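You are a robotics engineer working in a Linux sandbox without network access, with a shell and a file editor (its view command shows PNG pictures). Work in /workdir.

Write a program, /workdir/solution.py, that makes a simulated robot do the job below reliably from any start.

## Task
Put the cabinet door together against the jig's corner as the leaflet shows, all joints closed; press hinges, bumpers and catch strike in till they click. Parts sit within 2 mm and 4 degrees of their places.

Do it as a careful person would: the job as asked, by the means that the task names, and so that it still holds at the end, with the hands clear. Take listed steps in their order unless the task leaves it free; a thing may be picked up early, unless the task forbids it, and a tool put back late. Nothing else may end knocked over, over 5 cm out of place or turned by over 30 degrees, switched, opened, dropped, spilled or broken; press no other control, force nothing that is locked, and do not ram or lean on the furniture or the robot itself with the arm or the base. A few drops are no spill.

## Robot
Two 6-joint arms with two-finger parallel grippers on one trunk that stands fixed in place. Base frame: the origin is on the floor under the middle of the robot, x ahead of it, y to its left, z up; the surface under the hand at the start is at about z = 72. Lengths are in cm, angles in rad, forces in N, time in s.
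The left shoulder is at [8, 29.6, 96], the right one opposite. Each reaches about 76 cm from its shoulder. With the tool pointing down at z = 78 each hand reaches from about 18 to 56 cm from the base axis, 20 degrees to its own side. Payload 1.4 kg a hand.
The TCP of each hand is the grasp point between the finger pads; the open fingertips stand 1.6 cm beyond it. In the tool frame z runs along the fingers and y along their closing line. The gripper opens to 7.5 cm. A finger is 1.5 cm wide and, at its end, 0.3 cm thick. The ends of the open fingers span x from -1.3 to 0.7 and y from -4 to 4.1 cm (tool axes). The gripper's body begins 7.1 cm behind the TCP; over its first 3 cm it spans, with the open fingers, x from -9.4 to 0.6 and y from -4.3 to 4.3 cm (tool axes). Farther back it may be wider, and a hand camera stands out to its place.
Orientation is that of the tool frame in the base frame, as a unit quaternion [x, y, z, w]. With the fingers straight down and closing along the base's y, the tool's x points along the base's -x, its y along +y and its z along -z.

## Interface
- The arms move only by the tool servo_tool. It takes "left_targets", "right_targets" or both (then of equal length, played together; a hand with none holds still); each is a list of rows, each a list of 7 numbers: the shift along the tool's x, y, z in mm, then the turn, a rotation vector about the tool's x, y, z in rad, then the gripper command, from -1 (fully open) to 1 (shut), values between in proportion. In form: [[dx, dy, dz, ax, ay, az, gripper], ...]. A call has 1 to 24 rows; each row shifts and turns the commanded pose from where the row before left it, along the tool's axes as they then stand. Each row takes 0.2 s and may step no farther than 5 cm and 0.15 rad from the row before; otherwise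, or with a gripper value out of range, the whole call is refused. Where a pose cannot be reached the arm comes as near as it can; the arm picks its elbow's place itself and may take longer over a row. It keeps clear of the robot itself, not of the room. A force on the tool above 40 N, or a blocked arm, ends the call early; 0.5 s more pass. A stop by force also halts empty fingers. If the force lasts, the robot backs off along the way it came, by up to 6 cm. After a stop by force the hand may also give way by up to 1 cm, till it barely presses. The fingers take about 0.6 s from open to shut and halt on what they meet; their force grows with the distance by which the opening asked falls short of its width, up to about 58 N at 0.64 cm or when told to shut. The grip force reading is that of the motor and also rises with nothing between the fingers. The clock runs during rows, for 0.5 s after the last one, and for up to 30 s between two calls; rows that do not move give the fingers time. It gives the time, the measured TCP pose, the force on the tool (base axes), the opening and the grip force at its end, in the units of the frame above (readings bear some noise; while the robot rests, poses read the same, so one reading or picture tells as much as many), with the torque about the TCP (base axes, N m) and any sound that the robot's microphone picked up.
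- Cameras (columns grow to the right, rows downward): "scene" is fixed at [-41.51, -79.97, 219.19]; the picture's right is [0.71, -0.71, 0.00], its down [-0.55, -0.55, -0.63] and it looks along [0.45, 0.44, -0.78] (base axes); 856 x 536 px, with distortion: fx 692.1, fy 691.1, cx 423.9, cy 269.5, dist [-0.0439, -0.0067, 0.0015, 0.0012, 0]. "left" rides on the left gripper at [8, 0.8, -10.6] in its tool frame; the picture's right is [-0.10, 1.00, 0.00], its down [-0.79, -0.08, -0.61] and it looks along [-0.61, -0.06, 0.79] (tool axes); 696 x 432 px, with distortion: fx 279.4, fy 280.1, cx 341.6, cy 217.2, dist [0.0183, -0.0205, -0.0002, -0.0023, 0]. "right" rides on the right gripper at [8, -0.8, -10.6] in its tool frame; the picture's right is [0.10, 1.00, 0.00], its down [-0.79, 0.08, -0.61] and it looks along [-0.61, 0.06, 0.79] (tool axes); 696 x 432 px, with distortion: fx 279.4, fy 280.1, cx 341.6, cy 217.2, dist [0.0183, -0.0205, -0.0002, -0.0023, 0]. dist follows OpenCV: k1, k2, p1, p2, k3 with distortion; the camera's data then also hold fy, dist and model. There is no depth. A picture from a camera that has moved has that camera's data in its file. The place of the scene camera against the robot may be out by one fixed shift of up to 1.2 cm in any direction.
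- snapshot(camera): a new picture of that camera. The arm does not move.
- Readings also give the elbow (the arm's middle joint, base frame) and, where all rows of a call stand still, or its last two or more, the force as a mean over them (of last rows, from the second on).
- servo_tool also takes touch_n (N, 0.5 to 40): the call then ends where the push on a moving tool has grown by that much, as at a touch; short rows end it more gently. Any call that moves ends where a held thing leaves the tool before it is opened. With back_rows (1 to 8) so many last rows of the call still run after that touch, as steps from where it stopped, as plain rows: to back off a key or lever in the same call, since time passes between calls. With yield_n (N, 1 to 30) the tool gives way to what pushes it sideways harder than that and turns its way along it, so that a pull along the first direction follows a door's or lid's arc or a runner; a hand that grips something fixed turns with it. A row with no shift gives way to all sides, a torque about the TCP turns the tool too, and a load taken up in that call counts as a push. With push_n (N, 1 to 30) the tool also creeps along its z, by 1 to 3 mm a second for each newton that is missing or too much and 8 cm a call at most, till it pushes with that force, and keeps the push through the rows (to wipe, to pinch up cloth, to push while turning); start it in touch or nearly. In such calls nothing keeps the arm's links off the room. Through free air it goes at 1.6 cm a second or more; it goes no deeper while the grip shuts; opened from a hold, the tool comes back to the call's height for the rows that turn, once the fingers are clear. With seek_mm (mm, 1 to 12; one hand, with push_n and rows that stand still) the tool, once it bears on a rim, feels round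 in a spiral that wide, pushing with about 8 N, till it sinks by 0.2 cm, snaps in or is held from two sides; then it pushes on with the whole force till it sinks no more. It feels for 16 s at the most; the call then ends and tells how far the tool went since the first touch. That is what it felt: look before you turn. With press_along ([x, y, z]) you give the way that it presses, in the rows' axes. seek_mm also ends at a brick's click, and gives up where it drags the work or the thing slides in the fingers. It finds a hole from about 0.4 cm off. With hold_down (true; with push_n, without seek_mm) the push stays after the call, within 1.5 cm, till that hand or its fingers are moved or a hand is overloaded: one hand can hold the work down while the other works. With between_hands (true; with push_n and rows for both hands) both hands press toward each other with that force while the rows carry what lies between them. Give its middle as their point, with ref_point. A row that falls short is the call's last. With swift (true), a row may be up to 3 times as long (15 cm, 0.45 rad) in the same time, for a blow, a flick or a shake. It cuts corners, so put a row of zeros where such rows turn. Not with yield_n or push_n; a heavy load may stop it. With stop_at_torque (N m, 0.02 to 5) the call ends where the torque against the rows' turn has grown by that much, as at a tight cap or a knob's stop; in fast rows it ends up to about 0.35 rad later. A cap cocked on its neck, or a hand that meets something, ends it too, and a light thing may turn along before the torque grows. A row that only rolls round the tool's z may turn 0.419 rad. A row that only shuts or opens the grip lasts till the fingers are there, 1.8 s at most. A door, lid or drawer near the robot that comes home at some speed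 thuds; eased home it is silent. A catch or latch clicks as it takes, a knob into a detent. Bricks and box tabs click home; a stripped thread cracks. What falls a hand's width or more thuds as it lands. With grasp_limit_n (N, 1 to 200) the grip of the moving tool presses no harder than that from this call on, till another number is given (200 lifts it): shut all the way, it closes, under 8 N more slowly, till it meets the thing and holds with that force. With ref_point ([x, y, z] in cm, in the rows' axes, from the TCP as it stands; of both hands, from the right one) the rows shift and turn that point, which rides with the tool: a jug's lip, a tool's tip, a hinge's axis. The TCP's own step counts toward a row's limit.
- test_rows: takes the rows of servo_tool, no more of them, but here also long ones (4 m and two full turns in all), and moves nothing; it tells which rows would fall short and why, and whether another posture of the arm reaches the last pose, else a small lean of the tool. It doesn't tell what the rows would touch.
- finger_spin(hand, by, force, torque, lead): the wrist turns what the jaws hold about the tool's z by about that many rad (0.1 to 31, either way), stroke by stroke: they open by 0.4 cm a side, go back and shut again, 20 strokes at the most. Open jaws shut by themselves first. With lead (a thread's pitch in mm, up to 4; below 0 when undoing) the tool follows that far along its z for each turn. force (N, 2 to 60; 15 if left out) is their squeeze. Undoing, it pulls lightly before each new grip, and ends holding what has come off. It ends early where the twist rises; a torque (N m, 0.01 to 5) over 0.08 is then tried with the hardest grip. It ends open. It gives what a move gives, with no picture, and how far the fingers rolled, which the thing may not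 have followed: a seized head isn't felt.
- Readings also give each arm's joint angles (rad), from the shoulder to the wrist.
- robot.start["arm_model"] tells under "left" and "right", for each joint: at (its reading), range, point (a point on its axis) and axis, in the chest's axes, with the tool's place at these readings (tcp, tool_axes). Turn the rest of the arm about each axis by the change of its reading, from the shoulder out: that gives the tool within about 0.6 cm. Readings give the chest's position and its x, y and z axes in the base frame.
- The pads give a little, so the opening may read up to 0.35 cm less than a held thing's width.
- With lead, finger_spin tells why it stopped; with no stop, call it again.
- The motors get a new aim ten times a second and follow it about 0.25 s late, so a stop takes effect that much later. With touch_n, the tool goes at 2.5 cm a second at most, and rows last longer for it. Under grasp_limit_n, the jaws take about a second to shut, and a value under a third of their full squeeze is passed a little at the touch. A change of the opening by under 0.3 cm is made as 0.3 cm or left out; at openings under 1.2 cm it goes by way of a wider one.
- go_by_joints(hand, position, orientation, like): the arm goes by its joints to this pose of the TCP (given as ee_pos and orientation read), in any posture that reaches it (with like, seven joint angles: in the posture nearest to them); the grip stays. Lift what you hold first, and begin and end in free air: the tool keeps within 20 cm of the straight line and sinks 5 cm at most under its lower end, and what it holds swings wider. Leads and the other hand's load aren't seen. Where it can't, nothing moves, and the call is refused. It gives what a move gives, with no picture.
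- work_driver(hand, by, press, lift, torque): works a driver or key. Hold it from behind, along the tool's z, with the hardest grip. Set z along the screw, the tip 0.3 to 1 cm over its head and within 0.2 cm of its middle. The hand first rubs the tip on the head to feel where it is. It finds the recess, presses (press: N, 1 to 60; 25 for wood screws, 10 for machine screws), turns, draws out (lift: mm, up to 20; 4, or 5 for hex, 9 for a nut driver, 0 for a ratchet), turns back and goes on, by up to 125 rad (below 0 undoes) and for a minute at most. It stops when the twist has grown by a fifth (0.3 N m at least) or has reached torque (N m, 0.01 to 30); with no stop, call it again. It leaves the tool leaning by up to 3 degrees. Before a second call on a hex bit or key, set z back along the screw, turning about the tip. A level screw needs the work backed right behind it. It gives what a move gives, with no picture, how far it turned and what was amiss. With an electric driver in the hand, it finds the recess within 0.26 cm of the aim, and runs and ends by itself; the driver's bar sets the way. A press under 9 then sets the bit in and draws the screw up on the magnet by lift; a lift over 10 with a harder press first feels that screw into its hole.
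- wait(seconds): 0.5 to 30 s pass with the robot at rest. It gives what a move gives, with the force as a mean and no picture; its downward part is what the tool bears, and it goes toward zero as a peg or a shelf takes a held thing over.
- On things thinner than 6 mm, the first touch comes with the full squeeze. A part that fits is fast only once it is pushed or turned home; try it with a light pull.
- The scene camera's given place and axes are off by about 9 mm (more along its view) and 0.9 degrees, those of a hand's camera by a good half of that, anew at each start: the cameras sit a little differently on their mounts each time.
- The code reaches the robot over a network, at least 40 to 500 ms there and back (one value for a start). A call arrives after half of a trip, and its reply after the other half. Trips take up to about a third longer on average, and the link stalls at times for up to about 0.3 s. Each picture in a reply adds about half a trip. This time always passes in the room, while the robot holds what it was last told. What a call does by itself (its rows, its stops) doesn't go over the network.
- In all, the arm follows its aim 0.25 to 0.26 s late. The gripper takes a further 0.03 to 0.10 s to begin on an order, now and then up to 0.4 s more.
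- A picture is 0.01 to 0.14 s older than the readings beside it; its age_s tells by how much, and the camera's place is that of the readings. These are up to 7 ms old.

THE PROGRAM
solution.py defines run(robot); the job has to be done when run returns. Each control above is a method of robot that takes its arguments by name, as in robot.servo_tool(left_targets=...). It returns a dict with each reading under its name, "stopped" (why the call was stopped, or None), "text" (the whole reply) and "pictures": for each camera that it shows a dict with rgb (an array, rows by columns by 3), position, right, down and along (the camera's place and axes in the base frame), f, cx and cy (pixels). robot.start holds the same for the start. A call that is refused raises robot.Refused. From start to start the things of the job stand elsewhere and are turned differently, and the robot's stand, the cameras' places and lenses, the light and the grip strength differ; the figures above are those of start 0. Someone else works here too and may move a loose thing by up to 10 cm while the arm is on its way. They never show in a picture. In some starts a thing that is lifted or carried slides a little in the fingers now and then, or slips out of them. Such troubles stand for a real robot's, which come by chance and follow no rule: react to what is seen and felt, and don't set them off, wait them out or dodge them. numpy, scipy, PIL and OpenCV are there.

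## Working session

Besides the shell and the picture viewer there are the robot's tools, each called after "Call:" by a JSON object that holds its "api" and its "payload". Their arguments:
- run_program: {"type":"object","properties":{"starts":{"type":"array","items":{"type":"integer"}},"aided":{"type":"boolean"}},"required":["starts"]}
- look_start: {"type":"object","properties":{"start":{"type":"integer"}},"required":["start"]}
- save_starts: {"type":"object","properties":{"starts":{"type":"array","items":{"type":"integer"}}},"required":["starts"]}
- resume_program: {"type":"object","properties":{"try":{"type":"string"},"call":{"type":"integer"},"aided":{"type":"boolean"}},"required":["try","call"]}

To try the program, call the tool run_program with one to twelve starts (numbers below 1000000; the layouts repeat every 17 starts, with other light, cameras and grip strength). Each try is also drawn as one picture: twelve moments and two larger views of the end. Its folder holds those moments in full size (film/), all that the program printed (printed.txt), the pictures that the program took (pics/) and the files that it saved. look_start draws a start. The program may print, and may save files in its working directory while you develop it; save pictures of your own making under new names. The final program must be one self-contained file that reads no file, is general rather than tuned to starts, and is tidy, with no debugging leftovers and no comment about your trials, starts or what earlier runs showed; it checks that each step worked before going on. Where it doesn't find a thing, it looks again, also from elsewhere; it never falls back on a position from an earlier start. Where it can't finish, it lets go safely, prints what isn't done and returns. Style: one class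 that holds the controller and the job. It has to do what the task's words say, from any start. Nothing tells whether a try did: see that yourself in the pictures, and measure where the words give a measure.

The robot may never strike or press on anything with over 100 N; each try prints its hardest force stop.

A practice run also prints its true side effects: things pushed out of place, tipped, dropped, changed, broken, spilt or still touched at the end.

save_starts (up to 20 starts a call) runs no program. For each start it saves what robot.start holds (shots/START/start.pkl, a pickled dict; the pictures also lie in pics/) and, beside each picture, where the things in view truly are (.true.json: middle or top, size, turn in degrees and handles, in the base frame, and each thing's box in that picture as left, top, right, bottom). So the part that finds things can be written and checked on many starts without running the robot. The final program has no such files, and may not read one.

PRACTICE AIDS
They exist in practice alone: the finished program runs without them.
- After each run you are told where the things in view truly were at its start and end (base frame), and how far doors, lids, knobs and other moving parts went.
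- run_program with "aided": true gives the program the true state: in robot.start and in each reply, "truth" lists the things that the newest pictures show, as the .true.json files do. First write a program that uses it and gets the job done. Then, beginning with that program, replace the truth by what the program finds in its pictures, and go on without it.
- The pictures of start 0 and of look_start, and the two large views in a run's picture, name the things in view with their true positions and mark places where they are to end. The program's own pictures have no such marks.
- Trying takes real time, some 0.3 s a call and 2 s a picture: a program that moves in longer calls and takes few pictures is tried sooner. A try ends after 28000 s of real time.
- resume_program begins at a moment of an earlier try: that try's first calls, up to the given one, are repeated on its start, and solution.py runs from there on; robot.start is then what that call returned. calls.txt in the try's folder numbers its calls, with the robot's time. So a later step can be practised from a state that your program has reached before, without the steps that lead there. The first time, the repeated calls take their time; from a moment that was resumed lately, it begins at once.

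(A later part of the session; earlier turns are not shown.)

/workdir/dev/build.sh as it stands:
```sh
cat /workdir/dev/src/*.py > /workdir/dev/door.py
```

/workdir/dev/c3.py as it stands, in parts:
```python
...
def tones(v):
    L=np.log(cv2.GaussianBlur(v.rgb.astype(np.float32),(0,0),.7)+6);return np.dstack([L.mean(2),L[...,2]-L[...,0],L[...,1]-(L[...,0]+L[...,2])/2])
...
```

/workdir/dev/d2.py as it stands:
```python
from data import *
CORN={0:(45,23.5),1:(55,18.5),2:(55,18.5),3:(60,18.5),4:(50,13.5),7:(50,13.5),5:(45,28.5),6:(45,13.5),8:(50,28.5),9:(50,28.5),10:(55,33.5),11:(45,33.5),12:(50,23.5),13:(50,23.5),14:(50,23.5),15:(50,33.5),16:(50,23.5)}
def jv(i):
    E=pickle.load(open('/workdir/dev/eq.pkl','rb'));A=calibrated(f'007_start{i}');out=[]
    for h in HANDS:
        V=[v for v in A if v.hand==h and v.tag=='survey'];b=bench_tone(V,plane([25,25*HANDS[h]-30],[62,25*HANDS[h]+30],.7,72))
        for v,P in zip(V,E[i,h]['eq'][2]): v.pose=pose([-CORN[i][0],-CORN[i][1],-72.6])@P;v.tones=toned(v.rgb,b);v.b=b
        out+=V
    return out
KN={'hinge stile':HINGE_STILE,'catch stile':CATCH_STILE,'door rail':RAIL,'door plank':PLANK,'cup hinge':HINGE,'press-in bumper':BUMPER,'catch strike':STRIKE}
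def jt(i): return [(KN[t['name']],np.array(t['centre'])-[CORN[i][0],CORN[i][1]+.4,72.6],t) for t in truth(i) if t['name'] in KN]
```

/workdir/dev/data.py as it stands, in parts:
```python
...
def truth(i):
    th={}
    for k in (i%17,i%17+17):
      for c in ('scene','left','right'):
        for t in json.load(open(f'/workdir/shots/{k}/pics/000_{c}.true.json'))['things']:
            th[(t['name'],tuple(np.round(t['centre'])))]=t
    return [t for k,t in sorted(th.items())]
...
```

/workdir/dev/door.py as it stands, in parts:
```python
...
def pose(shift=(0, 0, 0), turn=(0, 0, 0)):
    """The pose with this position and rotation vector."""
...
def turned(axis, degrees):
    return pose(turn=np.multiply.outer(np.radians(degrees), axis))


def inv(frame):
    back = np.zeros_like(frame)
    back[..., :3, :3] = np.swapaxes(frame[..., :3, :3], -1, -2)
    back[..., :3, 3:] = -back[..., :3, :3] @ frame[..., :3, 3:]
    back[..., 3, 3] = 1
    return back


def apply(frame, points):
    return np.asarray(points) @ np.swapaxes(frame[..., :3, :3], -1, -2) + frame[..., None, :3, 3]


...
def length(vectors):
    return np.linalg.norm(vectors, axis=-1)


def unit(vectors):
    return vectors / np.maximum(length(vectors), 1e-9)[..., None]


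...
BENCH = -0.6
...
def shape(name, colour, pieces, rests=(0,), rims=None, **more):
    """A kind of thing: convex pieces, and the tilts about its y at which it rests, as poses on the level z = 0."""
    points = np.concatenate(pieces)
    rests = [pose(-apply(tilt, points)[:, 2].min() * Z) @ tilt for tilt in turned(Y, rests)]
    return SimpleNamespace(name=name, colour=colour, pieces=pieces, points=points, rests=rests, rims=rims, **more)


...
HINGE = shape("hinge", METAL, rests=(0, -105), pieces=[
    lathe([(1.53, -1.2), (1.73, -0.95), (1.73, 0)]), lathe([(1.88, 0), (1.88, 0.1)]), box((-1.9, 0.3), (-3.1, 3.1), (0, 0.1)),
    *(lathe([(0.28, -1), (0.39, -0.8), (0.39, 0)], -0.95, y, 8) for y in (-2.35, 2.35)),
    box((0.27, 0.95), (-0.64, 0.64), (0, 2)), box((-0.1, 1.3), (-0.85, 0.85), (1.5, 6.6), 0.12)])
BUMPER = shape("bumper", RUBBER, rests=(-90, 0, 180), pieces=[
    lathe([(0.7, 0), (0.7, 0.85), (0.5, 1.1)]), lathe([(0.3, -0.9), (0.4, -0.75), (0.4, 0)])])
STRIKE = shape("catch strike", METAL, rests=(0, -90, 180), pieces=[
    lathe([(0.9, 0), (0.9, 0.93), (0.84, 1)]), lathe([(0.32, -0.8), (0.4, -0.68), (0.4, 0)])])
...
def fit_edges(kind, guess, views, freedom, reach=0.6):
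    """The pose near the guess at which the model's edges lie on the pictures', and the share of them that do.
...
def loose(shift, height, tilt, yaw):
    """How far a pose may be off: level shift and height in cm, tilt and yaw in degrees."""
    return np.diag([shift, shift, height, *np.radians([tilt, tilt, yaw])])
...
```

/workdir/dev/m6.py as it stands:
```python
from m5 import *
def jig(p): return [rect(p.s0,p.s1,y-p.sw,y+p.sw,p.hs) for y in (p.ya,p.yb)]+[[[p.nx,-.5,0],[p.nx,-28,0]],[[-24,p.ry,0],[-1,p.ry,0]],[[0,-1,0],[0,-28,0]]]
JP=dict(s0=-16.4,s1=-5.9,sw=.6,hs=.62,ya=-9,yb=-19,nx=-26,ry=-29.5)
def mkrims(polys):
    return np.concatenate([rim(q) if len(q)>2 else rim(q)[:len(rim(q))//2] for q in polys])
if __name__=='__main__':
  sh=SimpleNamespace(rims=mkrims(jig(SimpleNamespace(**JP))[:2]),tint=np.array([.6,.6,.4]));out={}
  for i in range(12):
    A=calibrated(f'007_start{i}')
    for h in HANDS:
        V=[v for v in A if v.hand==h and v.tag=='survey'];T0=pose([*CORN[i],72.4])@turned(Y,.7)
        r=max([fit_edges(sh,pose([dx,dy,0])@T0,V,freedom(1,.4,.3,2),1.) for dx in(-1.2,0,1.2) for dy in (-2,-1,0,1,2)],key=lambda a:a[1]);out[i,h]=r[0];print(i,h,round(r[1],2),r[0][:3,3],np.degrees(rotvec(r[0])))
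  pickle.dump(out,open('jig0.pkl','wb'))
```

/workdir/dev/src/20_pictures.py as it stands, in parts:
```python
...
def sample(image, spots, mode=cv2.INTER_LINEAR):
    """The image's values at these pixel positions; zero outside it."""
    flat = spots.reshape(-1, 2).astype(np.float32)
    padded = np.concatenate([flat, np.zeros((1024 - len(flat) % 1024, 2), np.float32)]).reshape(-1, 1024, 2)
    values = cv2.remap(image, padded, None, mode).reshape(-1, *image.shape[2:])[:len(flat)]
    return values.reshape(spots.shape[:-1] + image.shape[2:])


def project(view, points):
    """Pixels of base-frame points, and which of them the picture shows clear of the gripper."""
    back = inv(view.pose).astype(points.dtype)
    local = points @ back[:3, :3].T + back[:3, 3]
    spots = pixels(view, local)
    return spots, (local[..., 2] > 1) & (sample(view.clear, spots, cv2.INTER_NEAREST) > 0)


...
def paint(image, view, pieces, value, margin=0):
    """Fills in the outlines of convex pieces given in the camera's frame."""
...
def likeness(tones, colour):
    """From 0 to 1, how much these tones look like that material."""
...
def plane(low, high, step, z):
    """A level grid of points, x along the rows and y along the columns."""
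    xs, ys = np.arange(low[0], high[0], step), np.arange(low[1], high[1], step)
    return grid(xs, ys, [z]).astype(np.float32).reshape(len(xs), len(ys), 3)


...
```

```bash
cd /workdir; cat dev/m7.py; echo ------; cat dev/core0.py; echo ------; cat dev/proxy.py; echo -----; cat solution.py; echo ----; cat dev/view.py; ls runs | head -50; ls /tmp/*.py 2>/dev/null
```

```text
from m6 import *
TINT=np.array([.6,.6,.4])
def S(polys): return SimpleNamespace(rims=mkrims(polys),tint=TINT)
JIG=S([rect(-16.72,-6.3,y-.6,y+.6,.62) for y in (-9,-19)]+[[[-26.5,-28,0],[-26.5,-.5,0]],[[-1,-30.5,0],[-24,-30.5,0]],[[0.07,-1,0],[0.07,-28,0]]])
SH={'hinge stile':S([rect(-14,14,-2.77,2.77,.95)]+[circ(s*8,.5,1.75,.95) for s in(-1,1)]),'catch stile':S([rect(-14,14,-2.76,2.76,.95)]+[circ(s*11.5,-1,.41,.95,10) for s in(-1,0,1)]),'door rail':S([rect(-2.52,2.52,-6,6,.95)]),'door plank':S([rect(-9.68,9.68,-2.18,2.18,.3)])}
def equations(view,frame,m,blur,span):
    points,spots,normals,found,strength=m
    w=apply(frame,points);local=apply(inv(view.pose),w);across=((pixels(view,local)-spots)*normals).sum(1)
    scale=view.lens[0,0]/length(local);gaps=found-across[:,None]
    likely = strength * np.exp(-0.5 * (gaps / np.maximum(blur * span * scale, 0.8)[:, None]) ** 2)
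    weight = likely.sum(1) / (likely.sum(1) + 0.1) / (1 + (0.06 * scale) ** 2)
    error = (likely * gaps).sum(1) / (likely.sum(1) + 1e-9)
    g=np.column_stack([normals,-(normals*local[:,:2]).sum(1)/local[:,2]])@view.pose[:3,:3].T*(view.lens[0,0]/local[:,2:])
    rows=np.column_stack([g,np.cross(w-frame[:3,3],g)])
    return rows.T*weight@rows,rows.T@(weight*error),weight@error**2
def skew(v): return np.cross(np.eye(3),v)
def carry(a,b):
    M=np.eye(6);M[:3,3:]=-skew(b-a);return M   # twist about a -> about b
if __name__=='__main__':
  J=pickle.load(open('jig0.pkl','rb'));out={}
  for i in range(12):
    A=calibrated(f'007_start{i}');XX=pickle.load(open(f'../runs/007_start{i}/cal.pkl','rb'))[0]
    for h in HANDS:
        V=[v for v in A if v.hand==h and v.tag=='survey'];Tj,q=fit_edges(JIG,J[i,h]@pose([.38,0,0]),V,freedom(1,.4,1,2),.4)
        B=pose([*CORN[i],72.6])@inv(Tj)
        for v in V: v.pose=B@v.pose
        things=[(JIG,pose([*CORN[i],72.6]),np.zeros((0,6)))]
        for t in truth(i):
            if t['name'] in SH and t['tilt']==0 and (t['name']=='door plank')==(h=='right'):
                c=list(t['centre']);c[2]=73.2 if t['name']=='door plank' else 72.95
                if abs(c[2]-t['centre'][2])>.11: continue
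                T,q=fit_edges(SH[t['name']],pose(c)@turned(Z,t['yaw']),V,freedom(1,.3,.5,2),.8)
                if q>.55: things.append((SH[t['name']],T,None,pose([T[0,3],T[1,3],c[2]])@turned(Z,np.degrees(np.arctan2(T[1,0],T[0,0]))),t))
        # free every view against the things, then keep each view's normal equations
        base=[v.pose.copy() for v in V];n=len(V);frames=[t[1] for t in things]
        for span,blurs in((.4,(.5,.3)),(.2,(.2,.1)),(.15,(.1,.1))):
            M={(a,b):edge_matches(v,t[0],frames[b],span) for a,v in enumerate(V) for b,t in enumerate(things)}
            for blur in blurs:
                N=np.zeros((6*(n+len(things)),)*2);D=np.zeros(len(N));c0=0
                for (a,b),m in M.items():
                    if len(m[0])<4: continue
                    nn,dd,cc=equations(V[a],frames[b],m,blur,span);L=np.zeros((6,len(N)));L[:,6*a:6*a+6]=-carry(V[a].pose[:3,3],frames[b][:3,3]);L[:,6*(n+b):6*(n+b)+6]=np.eye(6)
                    N+=L.T@nn@L;D+=L.T@dd;c0+=cc
                keep=(N.copy(),D.copy(),[v.pose.copy() for v in V],[f.copy() for f in frames])
                pr=np.r_[np.tile(np.repeat([.1,.003],3),n),[1e-4]*6,np.tile([1,1,.3,.01,.01,.03],len(things)-1)]**-2
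                cur=np.concatenate([twist_between(b,v.pose) for b,v in zip(base,V)]+[twist_between(t[1],f) for t,f in zip(things,frames)])
                st=np.linalg.solve(N+np.diag(pr),D-pr*cur).reshape(-1,6)
                for v,s in zip(V,st): v.pose=nudged(v.pose,s)
                frames=[nudged(f,s) for f,s in zip(frames,st[n:])]
        out[i,h]=dict(views=[SimpleNamespace(hand=h,terms=v.terms,joints=v.joints) for v in V],eq=keep,B=B,x=XX[h],rest=[things[0][1]]+[t[3] for t in things[1:]],truth=[t[4] for t in things[1:]])
        print(i,h,len(things),np.round([f[2,3]-r[2,3] for f,r in zip(frames,out[i,h]['rest'])],2))
  pickle.dump(out,open('eq.pkl','wb'))
------
import os
os.environ.setdefault("OPENBLAS_NUM_THREADS", "1")
import cv2
import numpy as np
from scipy.spatial.transform import Rotation

X, Y, Z = np.eye(3)
HANDS = {"left": 1, "right": -1}
SHOULDER = np.array([6.0, 30.0, 96.0])
LINKS = np.array([SHOULDER, [2, 0, 0], [0, 0, 26.4], [24.5, 0, 6], [0, 0, -7.4], [0, 0, 0]])
AXES = np.array([-Z, Y, Y, Y, X, Z])
ZEROS = np.array([0, 0, 1, 1, 1, 0]) * np.pi / 2
LIMITS = np.array([[-2.583, -1.536, 0.24, -1.536, 0.035, -2.059], [3.019, 2.059, 3.054, 1.536, 3.107, 2.059]])
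WRIST = np.array([-4.4, 0, -16.63])
MASSES = np.array([1.5, 1.0, 0.45, 0.4, 0.7])

def pose(shift=(0, 0, 0), turn=(0, 0, 0)):
    shift, turn = np.broadcast_arrays(np.asarray(shift, float), np.asarray(turn, float))
    out = np.zeros(shift.shape[:-1] + (4, 4))
    out[..., :3, :3] = Rotation.from_rotvec(turn.reshape(-1, 3).copy()).as_matrix().reshape(shift.shape + (3,))
    out[..., :3, 3] = shift
    out[..., 3, 3] = 1
    return out
def turned(axis, degrees):
    return pose(turn=np.multiply.outer(np.radians(degrees), axis))
def inv(frame):
    out = np.zeros_like(frame)
    out[..., :3, :3] = np.swapaxes(frame[..., :3, :3], -1, -2)
    out[..., :3, 3:] = -out[..., :3, :3] @ frame[..., :3, 3:]
    out[..., 3, 3] = 1
    return out
def apply(frame, points):
    return np.asarray(points) @ np.swapaxes(frame[..., :3, :3], -1, -2) + frame[..., None, :3, 3]
def rotvec(frame):
    return Rotation.from_matrix(frame[..., :3, :3].reshape(-1, 3, 3)).as_rotvec().reshape(frame.shape[:-2] + (3,))
def mirrored(hand, frame):
    flip = np.array([1, HANDS[hand], 1, 1])
    return frame * flip * flip[:, None]
DOWN = turned(Y, 180)
def forward(hand, joints):
    frame, frames = np.eye(4), []
    for i in range(6):
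        frame = frame @ pose(LINKS[i], np.multiply.outer(joints[..., i] - ZEROS[i], AXES[i]))
        frames.append(frame)
    frames.append(frame @ DOWN @ pose(-WRIST))
    return mirrored(hand, np.stack(frames, -3))
def inverse(hand, tool):
    link = mirrored(hand, tool) @ pose(WRIST) @ DOWN
    x, y, z = np.moveaxis(link[..., :3, 3] - SHOULDER, -1, 0)
    swing = -np.arctan2(y, x)
    m = pose(turn=np.multiply.outer(swing, Z)) @ link
    pitch = np.arctan2(m[..., 0, 2], m[..., 2, 2])
    out = np.hypot(x, y) - LINKS[1, 0] - LINKS[4, 2] * np.sin(pitch)
    up = z - LINKS[4, 2] * np.cos(pitch)
    upper, fore, span = LINKS[2, 2], np.linalg.norm(LINKS[3]), np.hypot(out, up)
    bend = np.arccos(np.clip((span**2 - upper**2 - fore**2) / (2 * upper * fore), -1, 1))
    lift = np.arctan2(out, up) - np.arctan2(fore * np.sin(bend), upper + fore * np.cos(bend))
    elbow = bend + np.arctan2(LINKS[3, 2], LINKS[3, 0])
    return np.stack([swing, lift, elbow, pitch + np.pi - lift - elbow,
                     np.pi / 2 - np.arcsin(np.clip(m[..., 1, 2], -1, 1)), np.arctan2(m[..., 1, 0], m[..., 1, 1])], -1)
def slack(joints):
    return np.minimum(joints - LIMITS[0], LIMITS[1] - joints).min(-1)
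def aimed(x, y, z, yaw=0, pitch=0, lean=0, roll=0):
    return pose([x, y, z]) @ turned(Z, yaw) @ turned(Y, -pitch) @ turned(X, lean) @ turned(Z, roll) @ DOWN
SURVEY = np.array([[30, 50, 86, 15, -8, 0], [45, 50, 87, 0, 25, 0], [40, 44, 86, -50, 10, 0], [30, 36, 92, -10, -20, 25],
                   [45, 28, 90, 0, 15, 0], [42, 20, 86, 40, 35, 0], [46, 12, 88, -15, 20, -20], [32, 12, 87, -65, -10, 0],
                   [28, 22, 88, 0, -22, 0], [36, 30, 88, 65, -5, 0], [40, 38, 86, -15, 42, -15]])
------
import pickle,time
import numpy as np
class Proxy:
    def __init__(s,robot):
        s._r=robot; s.start=robot.start; s.Refused=robot.Refused; s.log=[]; s.tag=''
    def __getattr__(s,name):
        f=getattr(s._r,name)
        def g(**kw):
            r=f(**kw)
            s.log.append((name,kw,{k:(v if k!='pictures' else {c:{a:b for a,b in p.items() if a!='rgb'} for c,p in v.items()}) for k,v in r.items()},s.tag))
            return r
        return g
    def save(s):
        st={k:v for k,v in s.start.items() if k!='pictures'}
        pickle.dump((st,s.log),open('calls.pkl','wb'))
-----
import sys; sys.path.insert(0,'/workdir/dev')
from core0 import *
from proxy import Proxy
import pickle,time
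def reading(r,h): return pose(r[h+'_ee_pos'],Rotation.from_quat(r[h+'_orientation']).as_rotvec())
def run(robot):
    t0=time.time();rb=Proxy(robot); cmd={h:reading(robot.start,h) for h in HANDS}; g={h:-1. for h in HANDS}; cmds=[]
    def play(paths,still=0):
        rows={}
        for h,P in paths.items():
            D=inv(np.concatenate([cmd[h][None],P[:-1]]))@P; cmd[h]=P[-1]
            rows[h]=np.c_[D[:,:3,3]*10,rotvec(D),np.full(len(D),g[h])].tolist()+[[0]*6+[g[h]]]*still
        for k in range(0,len(rows[h]),24):
            r=rb.servo_tool(**{h+'_targets':v[k:k+24] for h,v in rows.items()})
        cmds.append((len(rb.log)-1,dict(cmd)))
        for h in paths:
            e=(reading(r,h)-cmd[h])[:3,3]
            if np.linalg.norm(e)>1.2 or r['stopped']: print('SHORT',rb.tag,h,e,r['stopped']); cmd[h]=reading(r,h)
    def move(goals,still=0):
        for n in range(2,200):
            s=np.linspace(0,1,n+1); s=(s+.6*(3*s*s-2*s**3-s))[:,None]; paths={}
            for h,T in goals.items():
                P=forward(h,inverse(h,cmd[h])*(1-s)+inverse(h,T)*s)[:,-1]; P[:,:3,3]=cmd[h][:3,3]*(1-s)+T[:3,3]*s; paths[h]=P
            D=np.concatenate([inv(P[:-1])@P[1:] for P in paths.values()])
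            if np.linalg.norm(D[:,:3,3],axis=1).max()<4.8 and np.linalg.norm(rotvec(D),axis=1).max()<.145: break
        play({h:P[1:] for h,P in paths.items()},still)
    def snap():
        for h in HANDS: rb.snapshot(camera=h)
    rb.tag='finger'
    move({'left':aimed(40,40,104,0,60),'right':aimed(40,-25,104,0,60)},1); snap()
    for w in (4,0):
        for h in HANDS: g[h]=1-2*w/7.5
        play({h:cmd[h][None] for h in HANDS},2)
        if w: snap()
    rb.tag='survey'
    for s in SURVEY:
        move({'left':aimed(*s),'right':aimed(*(s-[0,50,0,0,0,0]))},1); snap(); rb.wait(seconds=.5); cmds.append((len(rb.log)-1,dict(cmd)))
    rb.save(); pickle.dump(cmds,open('cmds.pkl','wb')); print('real',t0%10000,time.time()-t0)
----
import cv2,numpy as np,pickle
def grid(ims,nc,s=1,out='/workdir/v/a.png',flip=False,labels=None):
    ims=[np.ascontiguousarray((im[::-1,::-1] if flip else im)[:,:,::-1] if im.ndim==3 else np.dstack([im[::-1,::-1] if flip else im]*3)) for im in ims]
    if s!=1: ims=[cv2.resize(im,None,fx=s,fy=s,interpolation=cv2.INTER_AREA if s<1 else cv2.INTER_CUBIC) for im in ims]
    H=max(im.shape[0] for im in ims);W=max(im.shape[1] for im in ims)
    ims=[cv2.copyMakeBorder(im,0,H-im.shape[0],0,W-im.shape[1],0) for im in ims]
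    if labels is not None:
        for im,l in zip(ims,labels): cv2.putText(im,str(l),(4,16),0,.5,(0,255,255),1)
    while len(ims)%nc: ims.append(np.zeros_like(ims[0]))
    cv2.imwrite(out,np.vstack([np.hstack(ims[j:j+nc]) for j in range(0,len(ims),nc)]))
def lg(r): return pickle.load(open(f'/workdir/runs/{r}/log.pkl','rb'))
002_start1
003_start14
005_start14
005_start16
005_start26
006_start1
006_start16
007_start0
007_start1
007_start10
007_start11
007_start2
007_start3
007_start4
007_start5
007_start6
007_start7
007_start8
007_start9
```

View /workdir/start0/pics/000_scene.png

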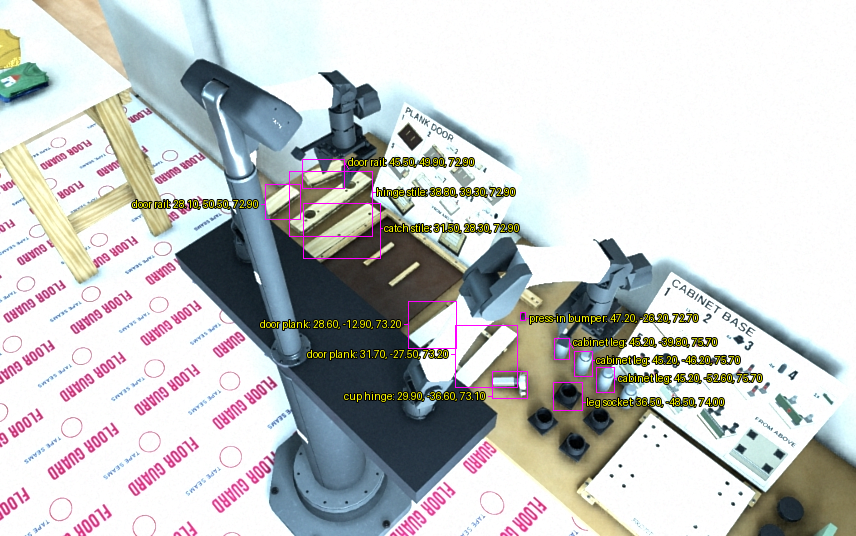

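```bash
cd /workdir/dev; sh build.sh; cat > f1.py <<'E'
from d2 import *
ims=[]
for i in (0,8):
    V=jv(i);low,high=np.array([-32,-75.]),np.array([23,34.]);c=.1
    P=plane(low,high,c,0.6)
    tot=np.zeros(P.shape,np.float32);W=np.zeros(P.shape[:2],np.float32)
    for v in V:
        sp,ok=project(v,P);w=ok/((P-np.float32(v.pose[:3,3]))**2).sum(-1)**2;tot+=w[...,None]*sample(v.rgb,sp);W+=w
    im=(tot/(W[...,None]+1e-12)).astype(np.uint8)
    for k,cen,t in jt(i):
        cv2.circle(im,tuple(((cen[:2]-low)/c)[::-1].astype(int)),4,(255,0,0),-1)
    ims.append(im[::-1,::-1])
show(ims,1)
E
python f1.py
```

```text
(no output)
```

View /workdir/v/a.png

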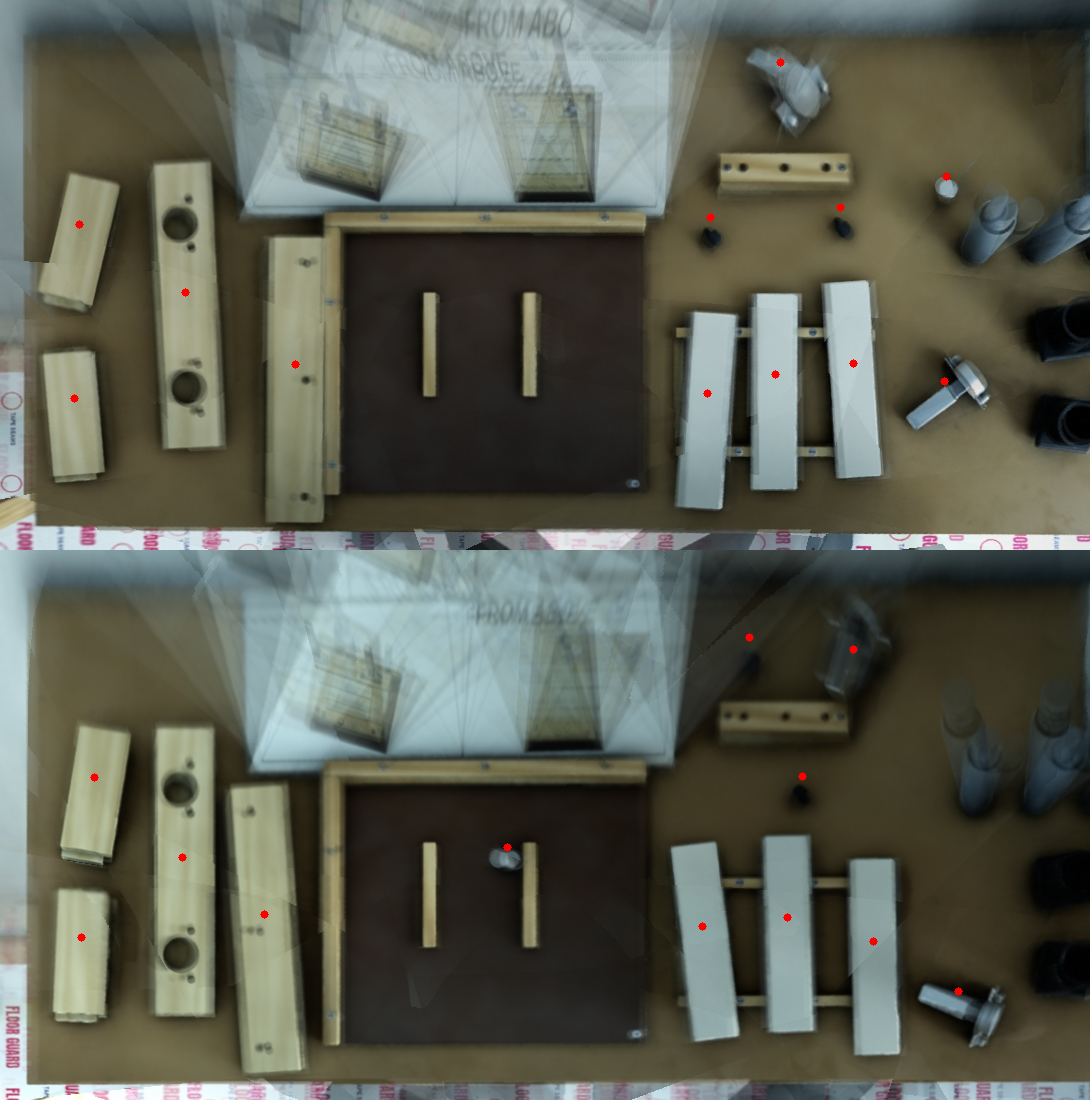

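```bash
cd /workdir/dev; sed -i 's/\[CORN\[i\]\[0\],CORN\[i\]\[1\]+.4,72.6\],t)/[CORN[i][0]+1.5,CORN[i][1]+.4,72.6],t)/' d2.py; cat > f2.py <<'E'
from d2 import *
for i in range(17):
    print(i,CORN[i],end=' ')
    for k,c,t in jt(i):
        if k in(HINGE,BUMPER,STRIKE): print(k.name[0],'(%.0f,%.0f|%.0f,%.0f,%.1f t%d)'%(*t['centre'][:2],*c,t['tilt']),end=' ')
    print()
for i in range(17):
    print(i,end=' ')
    for k,c,t in jt(i):
        if k not in(HINGE,BUMPER,STRIKE): print(k.name[0],'(%.0f,%.0f|%.0f,%.1f,%.1f y%d t%d)'%(*t['centre'][:2],*c,t['yaw'],t['tilt']),end=' ')
    print()
print(truth(0)[0])
E
python f2.py
```

```text
0 (45, 23.5) c (50,-37|4,-61,0.3 t0) h (30,-37|-17,-60,0.5 t105) h (62,-20|15,-44,0.5 t105) b (46,-13|-0,-37,0.1 t90) b (47,-26|1,-50,0.1 t90) 
1 (55, 18.5) c (72,-31|16,-50,0.3 t0) h (54,-21|-3,-40,3.3 t0) h (55,-34|-2,-53,0.5 t105) b (50,-45|-7,-64,0.1 t90) b (51,1|-5,-18,0.7 t90) 
2 (55, 18.5) c (54,3|-2,-16,0.9 t0) h (47,-40|-10,-59,0.5 t105) h (56,-23|-0,-42,0.5 t105) b (50,-8|-7,-27,0.7 t90) b (74,-21|17,-40,0.1 t90) 
3 (60, 18.5) c (74,-23|12,-42,0.3 t0) h (50,-40|-11,-59,0.5 t105) h (76,-38|14,-57,0.5 t105) b (48,-3|-14,-22,0.7 t90) b (59,-36|-2,-55,0.1 t90) 
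4 (50, 13.5) c (42,-16|-10,-30,0.9 t0) h (35,-46|-17,-60,0.5 t105) h (59,-43|8,-57,0.5 t105) b (35,-9|-17,-23,0.7 t90) b (68,-24|17,-38,0.1 t90) 
5 (45, 28.5) h (53,-31|6,-60,0.5 t105) h (57,-16|10,-45,0.5 t105) b (40,12|-6,-17,0.7 t90) b (47,-16|0,-45,0.1 t90) 
6 (45, 13.5) c (28,-2|-18,-16,0.9 t0) h (54,-43|7,-57,0.5 t105) h (60,-46|14,-60,0.5 t105) b (46,-38|0,-52,0.1 t90) b (58,-22|12,-36,0.1 t90) 
7 (50, 13.5) c (51,-28|-0,-42,0.3 t0) h (52,-35|1,-49,0.5 t105) h (59,-45|8,-59,0.5 t105) b (39,-44|-13,-58,0.1 t90) b (65,-32|14,-45,0.1 t90) 
8 (50, 28.5) c (43,12|-8,-17,0.9 t0) h (29,-33|-23,-62,0.5 t105) h (63,-22|12,-51,1.1 t93) b (50,-17|-1,-46,0.1 t90) b (64,-12|13,-41,0.1 t90) 
9 (50, 28.5) c (67,-20|16,-49,0.3 t0) h (40,-31|-12,-60,0.5 t105) h (63,-28|11,-57,0.5 t105) b (48,18|-4,-11,0.7 t90) b (68,-15|17,-44,0.1 t90) 
10 (55, 33.5) c (58,-8|2,-42,0.3 t0) h (47,-28|-10,-62,0.5 t105) h (67,-15|10,-49,0.5 t105) b (49,8|-8,-25,0.7 t90) b (60,-22|3,-56,0.1 t90) 
11 (45, 33.5) c (41,26|-5,-8,0.9 t0) h (52,-19|6,-53,0.5 t105) h (63,-12|16,-46,0.5 t105) b (46,21|-1,-13,0.7 t90) b (62,-20|15,-54,0.1 t90) 
12 (50, 23.5) c (44,6|-7,-18,0.9 t0) h (60,-12|9,-36,0.7 t103) h (62,-30|10,-54,0.5 t105) b (50,-30|-1,-54,0.1 t90) b (50,-9|-1,-33,0.1 t90) 
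13 (50, 23.5) c (44,-40|-8,-64,0.3 t0) h (51,-19|-0,-43,0.5 t105) h (65,-31|14,-55,0.5 t105) b (56,-34|5,-58,0.1 t90) b (60,-18|9,-42,0.1 t90) 
14 (50, 23.5) c (52,-22|0,-46,0.3 t0) h (64,-16|13,-40,0.5 t105) h (66,-26|14,-50,0.5 t105) b (38,10|-13,-14,0.7 t90) b (49,6|-2,-18,0.7 t90) 
15 (50, 33.5) c (50,-7|-2,-41,0.3 t0) h (36,-28|-15,-62,0.5 t105) h (66,-19|15,-53,0.5 t105) b (34,17|-17,-17,0.7 t90) b (54,-2|2,-36,0.1 t90) 
16 (50, 23.5) c (44,-2|-7,-26,0.9 t0) h (51,-30|-0,-54,0.5 t105) h (67,-15|16,-39,0.5 t105) b (34,-37|-17,-61,0.1 t90) b (49,-18|-3,-42,0.1 t90) 
0 c (32,28|-15,4.4,0.3 y0 t0) p (29,-13|-18,-36.8,0.6 y-4 t0) p (30,-20|-16,-43.6,0.6 y0 t0) p (32,-28|-15,-51.4,0.6 y4 t0) r (28,50|-18,26.6,0.3 y-85 t0) r (46,50|-1,26.0,0.3 y-103 t0) h (39,39|-8,15.4,0.3 y3 t0) 
1 c (42,25|-14,6.2,0.3 y1 t0) p (38,-36|-19,-55.1,0.2 y-1 t15) p (40,-25|-16,-43.6,0.6 y0 t0) p (40,-17|-16,-36.1,0.6 y0 t0) r (36,44|-21,25.2,0.3 y-91 t0) r (58,45|1,26.3,0.3 y-79 t0) h (51,36|-5,17.1,0.3 y-2 t0) 
2 c (43,28|-13,8.9,0.3 y-1 t0) p (38,-25|-18,-43.6,0.6 y-2 t0) p (39,-17|-18,-35.6,0.6 y6 t0) p (41,-32|-15,-50.5,0.6 y0 t0) r (35,45|-21,26.4,0.3 y-87 t0) r (66,42|9,23.4,0.3 y-124 t0) h (43,36|-14,16.8,0.3 y2 t0) 
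3 c (48,26|-14,7.6,0.3 y3 t0) p (44,-32|-17,-50.7,0.6 y-1 t0) p (48,-24|-14,-43.4,0.6 y1 t0) p (52,-17|-9,-36.2,0.6 y-4 t5) r (44,46|-18,26.7,0.3 y-95 t0) r (63,45|2,25.7,0.3 y-104 t0) h (52,36|-9,16.7,0.3 y2 t0) 
4 c (38,22|-14,8.2,0.3 y-2 t0) p (35,-37|-17,-50.7,0.6 y0 t0) p (35,-22|-17,-35.7,0.6 y-1 t0) p (44,-30|-7,-44.0,0.4 y-2 t4) r (33,41|-18,26.8,0.3 y-83 t0) r (52,40|1,26.6,0.3 y106 t0) h (43,31|-8,16.8,0.3 y2 t0) 
5 c (31,36|-15,7.1,0.3 y177 t0) p (30,-8|-17,-36.4,0.6 y4 t0) p (32,-15|-15,-44.2,0.6 y-4 t0) p (33,-25|-14,-53.8,0.6 y2 t22) r (32,56|-15,26.9,0.3 y-94 t0) r (50,55|4,25.8,0.3 y79 t0) h (34,45|-12,16.1,0.3 y0 t0) 
6 c (32,20|-14,6.0,0.3 y3 t0) p (30,-31|-16,-44.7,0.6 y-1 t0) p (32,-40|-15,-53.4,0.6 y9 t0) p (32,-22|-15,-36.0,0.6 y7 t0) r (32,38|-15,24.0,0.3 y-85 t0) r (53,34|6,19.7,0.3 y-26 t0) h (31,29|-15,15.4,0.3 y-179 t0) 
7 c (38,21|-14,7.3,0.3 y-179 t0) p (33,-37|-18,-50.5,0.6 y-4 t0) p (34,-22|-18,-35.5,0.6 y4 t0) p (36,-29|-16,-42.8,0.6 y4 t0) r (30,40|-21,25.7,0.3 y-101 t0) r (54,42|2,27.7,0.3 y-90 t0) h (41,31|-11,16.9,0.3 y-1 t0) 
8 c (36,36|-15,7.6,0.3 y-176 t0) p (34,-24|-18,-53.4,0.6 y1 t0) p (35,-7|-16,-36.3,0.6 y7 t0) p (36,-16|-15,-44.7,0.6 y2 t0) r (34,55|-17,25.8,0.3 y-93 t0) r (50,53|-1,24.5,0.3 y-99 t0) h (42,45|-9,15.7,0.3 y0 t0) 
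9 c (38,36|-14,6.7,0.3 y-2 t0) p (34,-7|-17,-35.9,0.6 y-2 t0) p (36,-22|-15,-50.5,0.6 y-3 t0) p (38,-15|-14,-43.5,0.6 y3 t0) r (34,56|-18,26.6,0.3 y-98 t0) r (64,52|13,23.0,0.3 y-78 t0) h (41,44|-11,14.8,0.3 y1 t0) 
10 c (43,40|-14,6.3,0.3 y1 t0) p (38,-2|-18,-36.0,0.6 y4 t0) p (41,-10|-15,-44.2,0.6 y0 t0) p (42,-18|-14,-51.6,0.6 y1 t0) r (36,61|-20,26.9,0.3 y-86 t0) r (54,58|-2,24.1,0.3 y-86 t0) h (45,50|-12,16.0,0.3 y-2 t0) 
11 c (33,42|-13,8.5,0.3 y1 t0) p (30,-21|-17,-54.9,0.3 y6 t12) p (30,-8|-17,-41.9,0.6 y7 t0) p (31,-1|-16,-34.6,0.6 y0 t0) r (28,59|-19,25.3,0.3 y-91 t0) r (52,60|5,26.3,0.3 y-79 t0) h (40,50|-7,16.0,0.3 y0 t0) 
12 c (37,30|-15,5.6,0.3 y-1 t0) p (34,-20|-17,-43.7,0.6 y6 t0) p (35,-32|-17,-55.6,0.3 y-11 t4) p (42,-12|-9,-35.7,0.6 y-3 t5) r (32,47|-20,23.3,0.3 y89 t0) r (53,48|2,24.2,0.3 y74 t0) h (44,39|-8,15.1,0.3 y1 t0) 
13 c (37,31|-14,6.7,0.3 y-1 t0) p (35,-13|-16,-37.3,0.6 y0 t0) p (36,-20|-16,-43.6,0.6 y0 t0) p (37,-31|-15,-54.5,0.4 y-2 t16) r (31,48|-20,24.0,0.3 y-94 t0) r (49,49|-2,25.1,0.3 y-85 t0) h (37,39|-14,14.9,0.3 y3 t0) 
14 c (37,32|-14,8.5,0.3 y1 t0) p (37,-21|-14,-44.6,0.6 y2 t0) p (38,-11|-14,-35.1,0.6 y4 t0) p (39,-31|-13,-55.1,0.2 y4 t16) r (35,52|-16,27.6,0.3 y-92 t0) r (60,50|8,26.4,0.3 y-78 t0) h (37,41|-14,17.2,0.3 y-2 t0) 
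15 c (38,41|-13,6.8,0.3 y6 t0) p (35,-18|-17,-51.4,0.6 y2 t0) p (36,-10|-15,-44.4,0.6 y-1 t0) p (36,-3|-15,-37.3,0.6 y0 t0) r (30,60|-22,25.6,0.3 y-98 t0) r (51,61|-1,26.9,0.3 y77 t0) h (40,51|-12,17.2,0.3 y0 t0) 
16 c (38,31|-13,7.5,0.3 y-3 t0) p (33,-30|-19,-54.1,0.5 y-3 t17) p (35,-21|-16,-45.0,0.6 y0 t0) p (35,-12|-17,-36.3,0.6 y-6 t0) r (31,50|-21,26.0,0.3 y-101 t0) r (62,46|10,21.7,0.3 y-118 t0) h (38,42|-13,17.9,0.3 y0 t0) 
{'name': 'cabinet leg', 'centre': [45.2, -52.6, 75.7], 'size': [3.2, 3.2, 7.4], 'yaw': -90.0, 'tilt': 0, 'foot_top_z': [72.0, 79.4], 'box': [251, 140, 288, 192]}
```

```bash
cd /workdir/dev; cat > src/30_find.py <<'E'
# ---------------------------------------------------------------- finding parts

def overhead(views, colour, points):
    """The likeness to a material at these points, as a mean over the views; the nearer ones count more."""
    total, weights = np.zeros((2, *points.shape[:-1]), np.float32)
    for view in views:
        spots, seen = project(view, points)
        weight = 1 / ((points[seen] - np.float32(view.pose[:3, 3])) ** 2).sum(1)
        total[seen] += weight * likeness(sample(view.tones, spots[seen]), colour)
        weights[seen] += weight
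    return total / (weights + 1e-5)


def footprint(image, low, cell, pieces, value=1):
    """Fills in the plan of convex pieces on a map that begins at low."""
    for piece in pieces:
        outline = cv2.convexHull(np.round((piece[:, 1::-1] - low[::-1]) / cell * 16).astype(np.int32))
        cv2.fillConvexPoly(image, outline, value, shift=4)
    return image


def placed(kind, frame):
    return [apply(frame, piece) for piece in kind.pieces]


def proposals(kind, views, low, high, level, count):
    """Rough poses, the best first, at which the kind's plan stands out from what lies round it."""
    radius = length(kind.points).max()
    cell = np.clip(radius / 25, 0.15, 0.3)
    size = int(radius / cell) + 8
    height = level + (2 * kind.half[2] if kind.rims is not None else np.ptp(kind.points[:, 0]) / 2)
    points = plane(low - size * cell, high + size * cell, cell, height)
    likely = overhead(views, kind.colour, points)
    points = points[size:-size, size:-size]
    frames = [pose(level * Z) @ turned(Z, heading) @ rest for rest in kind.rests
              for heading in np.linspace(0, 360, int(8 * radius) + 4, False)]
    best, which = np.full(points.shape[:2], -1.0), np.zeros(points.shape[:2], int)
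    for index, frame in enumerate(frames):
        pieces = placed(kind, frame)[:1 if kind.rims is not None else None]
        inside = footprint(np.zeros((2 * size + 1,) * 2, np.float32), np.full(2, -size * cell), cell, pieces)
        band = cv2.dilate(inside, np.ones((3, 3)), iterations=4) - inside
        score = cv2.matchTemplate(likely, inside / inside.sum() - band / band.sum(), cv2.TM_CCORR)
        which[score > best] = index
        best = np.maximum(best, score)
    found = []
    for _ in range(count):
        at = np.unravel_index(best.argmax(), best.shape)
        found.append(pose(points[at] * [1, 1, 0]) @ frames[which[at]])
        best[length(points - points[at]) < max(1.5, np.ptp(kind.points[:, :2], axis=0).min())] = -1
    return found


def best_views(views, kind, frame, count=4):
    """The views that show the most of a part, and the largest."""
    def worth(view):
        return project(view, apply(frame, kind.points))[1].mean() ** 2 / length(view.pose[:3, 3] - frame[:3, 3])

    return sorted(views, key=worth, reverse=True)[:count]


def overlap(kind, frame, views):
    """From 0 to 1, how nearly the part's outline at this pose covers a patch of its material and no more."""
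    both, either = 0, 1e-3
    for view in views:
        local = inv(view.pose) @ frame
        scale = view.lens[0, 0] / length(local[:3, 3])
        inside = paint(np.zeros_like(view.clear), view, placed(kind, local), 1)
        near = paint(inside.copy(), view, placed(kind, local), 1, round(0.7 * scale)) & view.clear > 0
        likely, inside = likeness(view.tones[near], kind.colour), inside[near]
        both += likely @ inside / scale
        either += np.maximum(likely, inside).sum() / scale
    return both / either


def marks_seen(kind, frame, views):
    """From 0 to 1, how much darker the board's holes and groove look than the wood beside them."""
    spots, steps, normals = np.moveaxis(kind.marks, 1, 0)
    darker = [0.15]
    for view in views:
        facing = (unit(apply(inv(frame), [view.pose[:3, 3]]) - spots) * normals).sum(1) > 0.35
        pixel, seen = project(view, apply(frame, [spots, spots + steps, spots - steps]))
        dark, *beside = sample(view.tones, pixel)[..., 0] + 1.0
        darker += list((1 - dark / np.mean(beside, 0))[facing & seen.all(0)])
    return np.mean(np.clip(darker, 0, 0.4)) / 0.4
E
sh build.sh; cat > f3.py <<'E'
from d2 import *
low,high=np.array([-28,-67.]),np.array([20,31.])
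for i in map(int,sys.argv[1:]):
    V=jv(i);T=jt(i);print('== layout',i)
    for kind,n in((HINGE,8),(STRIKE,8),(BUMPER,8)):
        t0=time.time();P=proposals(kind,V,low,np.array([20,0.]),BENCH+.3,n);t1=time.time();out=[]
        for g in P:
            S=best_views(V,kind,g);f,sh=fit_edges(kind,g,S,loose(.6,.3,2,12),.6);o=overlap(kind,f,S)
            c=apply(f,(kind.points.min(0)+kind.points.max(0))[None]/2)[0]
            d=[(length((c-cc)[:2]),k.name) for k,cc,t in T];d=min(d)
            out.append((o*sh,'%s(%.0f,%.0f) %.2f %.2f'%(d[1][:7]+'%.1f'%d[0] if d[0]<2.5 else '-',*c[:2],sh,o)))
        print(kind.name,'%.1f %.1f'%(t1-t0,time.time()-t1),' | '.join(s for _,s in sorted(out,reverse=True)[:5]))
E
python f3.py 0 1 2 3 4 5 > o1.txt 2>&1 & python f3.py 6 7 8 9 10 11 > o2.txt 2>&1; wait; cat o1.txt o2.txt
```

```text
== layout 0
hinge 0.5 1.6 hinge0.4(-17,-60) 0.73 0.66 | -(13,-46) 0.22 0.62 | -(-24,-43) 0.20 0.65 | -(-23,-52) 0.18 0.70 | -(-9,-44) 0.21 0.59
catch strike 0.7 0.5 catch s0.3(4,-61) 0.64 0.61 | -(11,-45) 0.62 0.63 | -(-19,-58) 0.39 0.50 | -(-17,-64) 0.39 0.48 | bumper0.5(-1,-37) 0.29 0.48
bumper 0.7 0.5 bumper0.6(0,-50) 0.52 0.70 | bumper0.6(-1,-38) 0.38 0.57 | -(-2,-63) 0.25 0.49 | -(3,-19) 0.36 0.31 | -(2,-21) 0.36 0.31
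== layout 1
hinge 0.5 1.3 hinge0.4(-3,-40) 0.78 0.82 | hinge0.5(-2,-53) 0.72 0.79 | -(-1,-63) 0.30 0.68 | -(-26,-54) 0.26 0.64 | -(-13,-55) 0.28 0.52
catch strike 0.6 0.5 catch s0.8(15,-50) 0.64 0.55 | -(-3,-50) 0.56 0.61 | -(-4,-37) 0.47 0.59 | bumper0.3(-5,-18) 0.37 0.61 | hinge2.5(-4,-42) 0.34 0.58
bumper 0.8 0.6 bumper0.5(-5,-18) 0.59 0.64 | -(-3,-63) 0.40 0.57 | -(-1,-63) 0.23 0.54 | -(3,-20) 0.49 0.25 | bumper0.4(-7,-64) 0.28 0.38
== layout 2
hinge 0.5 1.3 hinge0.3(-1,-42) 0.77 0.77 | hinge0.3(-10,-59) 0.70 0.78 | -(-1,-63) 0.39 0.70 | hinge1.7(-2,-42) 0.39 0.53 | hinge0.2(-10,-59) 0.32 0.53
catch strike 0.7 0.6 catch s0.3(-3,-16) 0.82 0.81 | bumper0.2(-7,-27) 0.67 0.72 | -(-13,-59) 0.60 0.68 | -(-2,-44) 0.41 0.64 | -(-7,-49) 0.35 0.56
bumper 0.7 0.5 bumper0.2(-7,-27) 0.77 0.75 | -(-3,-62) 0.43 0.50 | -(3,-20) 0.53 0.33 | -(-3,-64) 0.37 0.45 | -(3,-24) 0.56 0.27
== layout 3
hinge 0.5 1.1 hinge0.3(-11,-59) 0.74 0.69 | -(-22,-44) 0.27 0.65 | -(-1,-63) 0.26 0.64 | -(-17,-36) 0.23 0.62 | -(-10,-51) 0.18 0.56
catch strike 0.6 0.5 catch s1.1(11,-42) 0.76 0.54 | -(12,-58) 0.50 0.60 | -(-15,-59) 0.44 0.62 | bumper0.3(-14,-22) 0.42 0.63 | -(3,-22) 0.42 0.33
bumper 0.7 0.5 bumper0.3(-14,-22) 0.79 0.77 | -(-2,-62) 0.47 0.52 | -(-2,-64) 0.41 0.49 | -(-2,-62) 0.42 0.47 | -(-9,-59) 0.37 0.40
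== layout 4
hinge 0.5 1.6 hinge0.2(-17,-60) 0.81 0.69 | hinge0.6(8,-57) 0.42 0.59 | -(-1,-64) 0.29 0.69 | -(-15,-44) 0.22 0.66 | -(-25,-36) 0.20 0.69
catch strike 0.9 0.6 -(4,-57) 0.46 0.67 | bumper0.2(-17,-23) 0.45 0.69 | -(-8,-49) 0.36 0.56 | -(-19,-59) 0.34 0.46 | -(-14,-60) 0.30 0.49
bumper 0.9 0.6 bumper0.2(-17,-23) 0.80 0.79 | -(-1,-63) 0.38 0.55 | -(11,-58) 0.48 0.41 | -(-3,-63) 0.30 0.57 | -(3,-19) 0.46 0.31
== layout 5
hinge 0.5 1.3 hinge0.2(6,-60) 0.49 0.65 | hinge0.5(10,-45) 0.48 0.65 | -(-20,-54) 0.32 0.66 | -(-7,-53) 0.27 0.56 | -(-1,-64) 0.19 0.69
catch strike 0.7 0.5 -(-22,-63) 0.69 0.56 | -(9,-42) 0.42 0.55 | -(-24,-45) 0.34 0.60 | -(3,-60) 0.27 0.59 | -(-6,-43) 0.29 0.56
bumper 0.7 0.4 bumper1.2(-5,-17) 0.53 0.42 | -(9,-60) 0.42 0.51 | bumper0.2(0,-45) 0.27 0.51 | -(-1,-63) 0.26 0.39 | -(-2,-63) 0.22 0.46
== layout 6
hinge 0.5 1.2 hinge0.2(7,-57) 0.44 0.57 | -(-1,-65) 0.30 0.64 | -(-24,-45) 0.22 0.75 | -(-22,-37) 0.17 0.69 | -(-9,-45) 0.19 0.59
catch strike 0.7 0.4 catch s0.3(-18,-16) 0.87 0.70 | -(8,-54) 0.52 0.53 | -(-6,-51) 0.35 0.56 | -(-6,-34) 0.33 0.57 | hinge2.1(16,-61) 0.41 0.42
bumper 0.7 0.5 -(10,-61) 0.64 0.42 | bumper0.5(12,-36) 0.47 0.57 | -(-2,-64) 0.39 0.51 | -(-2,-63) 0.38 0.51 | -(11,-56) 0.47 0.40
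== layout 7
hinge 0.5 1.5 hinge0.4(0,-49) 0.64 0.73 | hinge0.7(7,-59) 0.49 0.64 | -(-2,-64) 0.27 0.69 | -(-10,-35) 0.20 0.56 | -(-8,-41) 0.19 0.54
catch strike 0.8 0.6 catch s0.3(-0,-42) 0.81 0.77 | -(1,-52) 0.38 0.62 | -(8,-56) 0.37 0.59 | -(-3,-47) 0.38 0.55 | -(2,-20) 0.29 0.36
bumper 0.8 0.6 -(-3,-62) 0.40 0.57 | -(9,-62) 0.44 0.33 | bumper1.0(-14,-58) 0.36 0.30 | -(-1,-63) 0.19 0.42 | bumper0.6(13,-45) 0.26 0.28
== layout 8
hinge 0.5 1.6 hinge0.1(-23,-62) 0.73 0.73 | -(-24,-38) 0.25 0.61 | -(-23,-46) 0.23 0.64 | -(-25,-54) 0.18 0.66 | -(-8,-44) 0.21 0.56
catch strike 0.7 0.5 catch s0.2(-8,-17) 0.51 0.75 | -(-21,-59) 0.52 0.66 | -(-8,-34) 0.41 0.58 | -(-7,-37) 0.33 0.57 | -(-9,-52) 0.30 0.54
bumper 0.7 0.5 -(-3,-64) 0.33 0.58 | -(3,-20) 0.52 0.31 | -(-2,-65) 0.32 0.43 | bumper0.3(-1,-46) 0.31 0.41 | -(4,-25) 0.41 0.29
== layout 9
hinge 0.6 1.7 hinge0.2(-12,-60) 0.66 0.74 | hinge0.5(12,-57) 0.43 0.57 | -(-1,-64) 0.21 0.66 | -(-25,-35) 0.21 0.57 | -(-10,-37) 0.19 0.60
catch strike 0.9 0.5 catch s0.5(15,-49) 0.64 0.54 | bumper0.2(-4,-11) 0.44 0.65 | -(-9,-60) 0.41 0.65 | -(-15,-63) 0.43 0.56 | -(8,-56) 0.33 0.66
bumper 0.7 0.4 bumper0.2(-4,-11) 0.90 0.84 | -(14,-57) 0.65 0.56 | -(-2,-64) 0.36 0.48 | -(-2,-63) 0.31 0.55 | -(-1,-63) 0.24 0.44
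== layout 10
hinge 0.5 1.2 hinge0.2(11,-48) 0.65 0.68 | hinge0.6(-9,-61) 0.60 0.70 | -(0,-63) 0.24 0.70 | -(-23,-45) 0.26 0.61 | -(-26,-36) 0.23 0.56
catch strike 1.0 0.6 catch s0.4(1,-42) 0.78 0.71 | -(9,-46) 0.51 0.59 | bumper0.2(-7,-25) 0.46 0.62 | -(-10,-65) 0.29 0.62 | -(-6,-45) 0.30 0.53
bumper 0.8 0.5 bumper0.1(-8,-25) 0.72 0.76 | -(3,-24) 0.57 0.25 | -(-2,-64) 0.27 0.47 | -(-2,-63) 0.24 0.50 | bumper0.6(4,-56) 0.30 0.38
== layout 11
hinge 0.6 1.2 -(3,-54) 0.31 0.57 | -(14,-47) 0.24 0.65 | -(-23,-34) 0.25 0.62 | -(-25,-43) 0.25 0.59 | -(-11,-41) 0.19 0.63
catch strike 0.7 0.5 catch s0.3(-6,-8) 0.83 0.79 | bumper0.2(-1,-13) 0.44 0.59 | -(-7,-36) 0.34 0.57 | -(9,-52) 0.28 0.55 | -(2,-19) 0.31 0.43
bumper 0.7 0.4 bumper0.2(-1,-13) 0.82 0.83 | bumper0.9(-0,-12) 0.35 0.46 | -(3,-24) 0.40 0.31 | -(3,-19) 0.42 0.28 | bumper0.5(15,-54) 0.31 0.33
```

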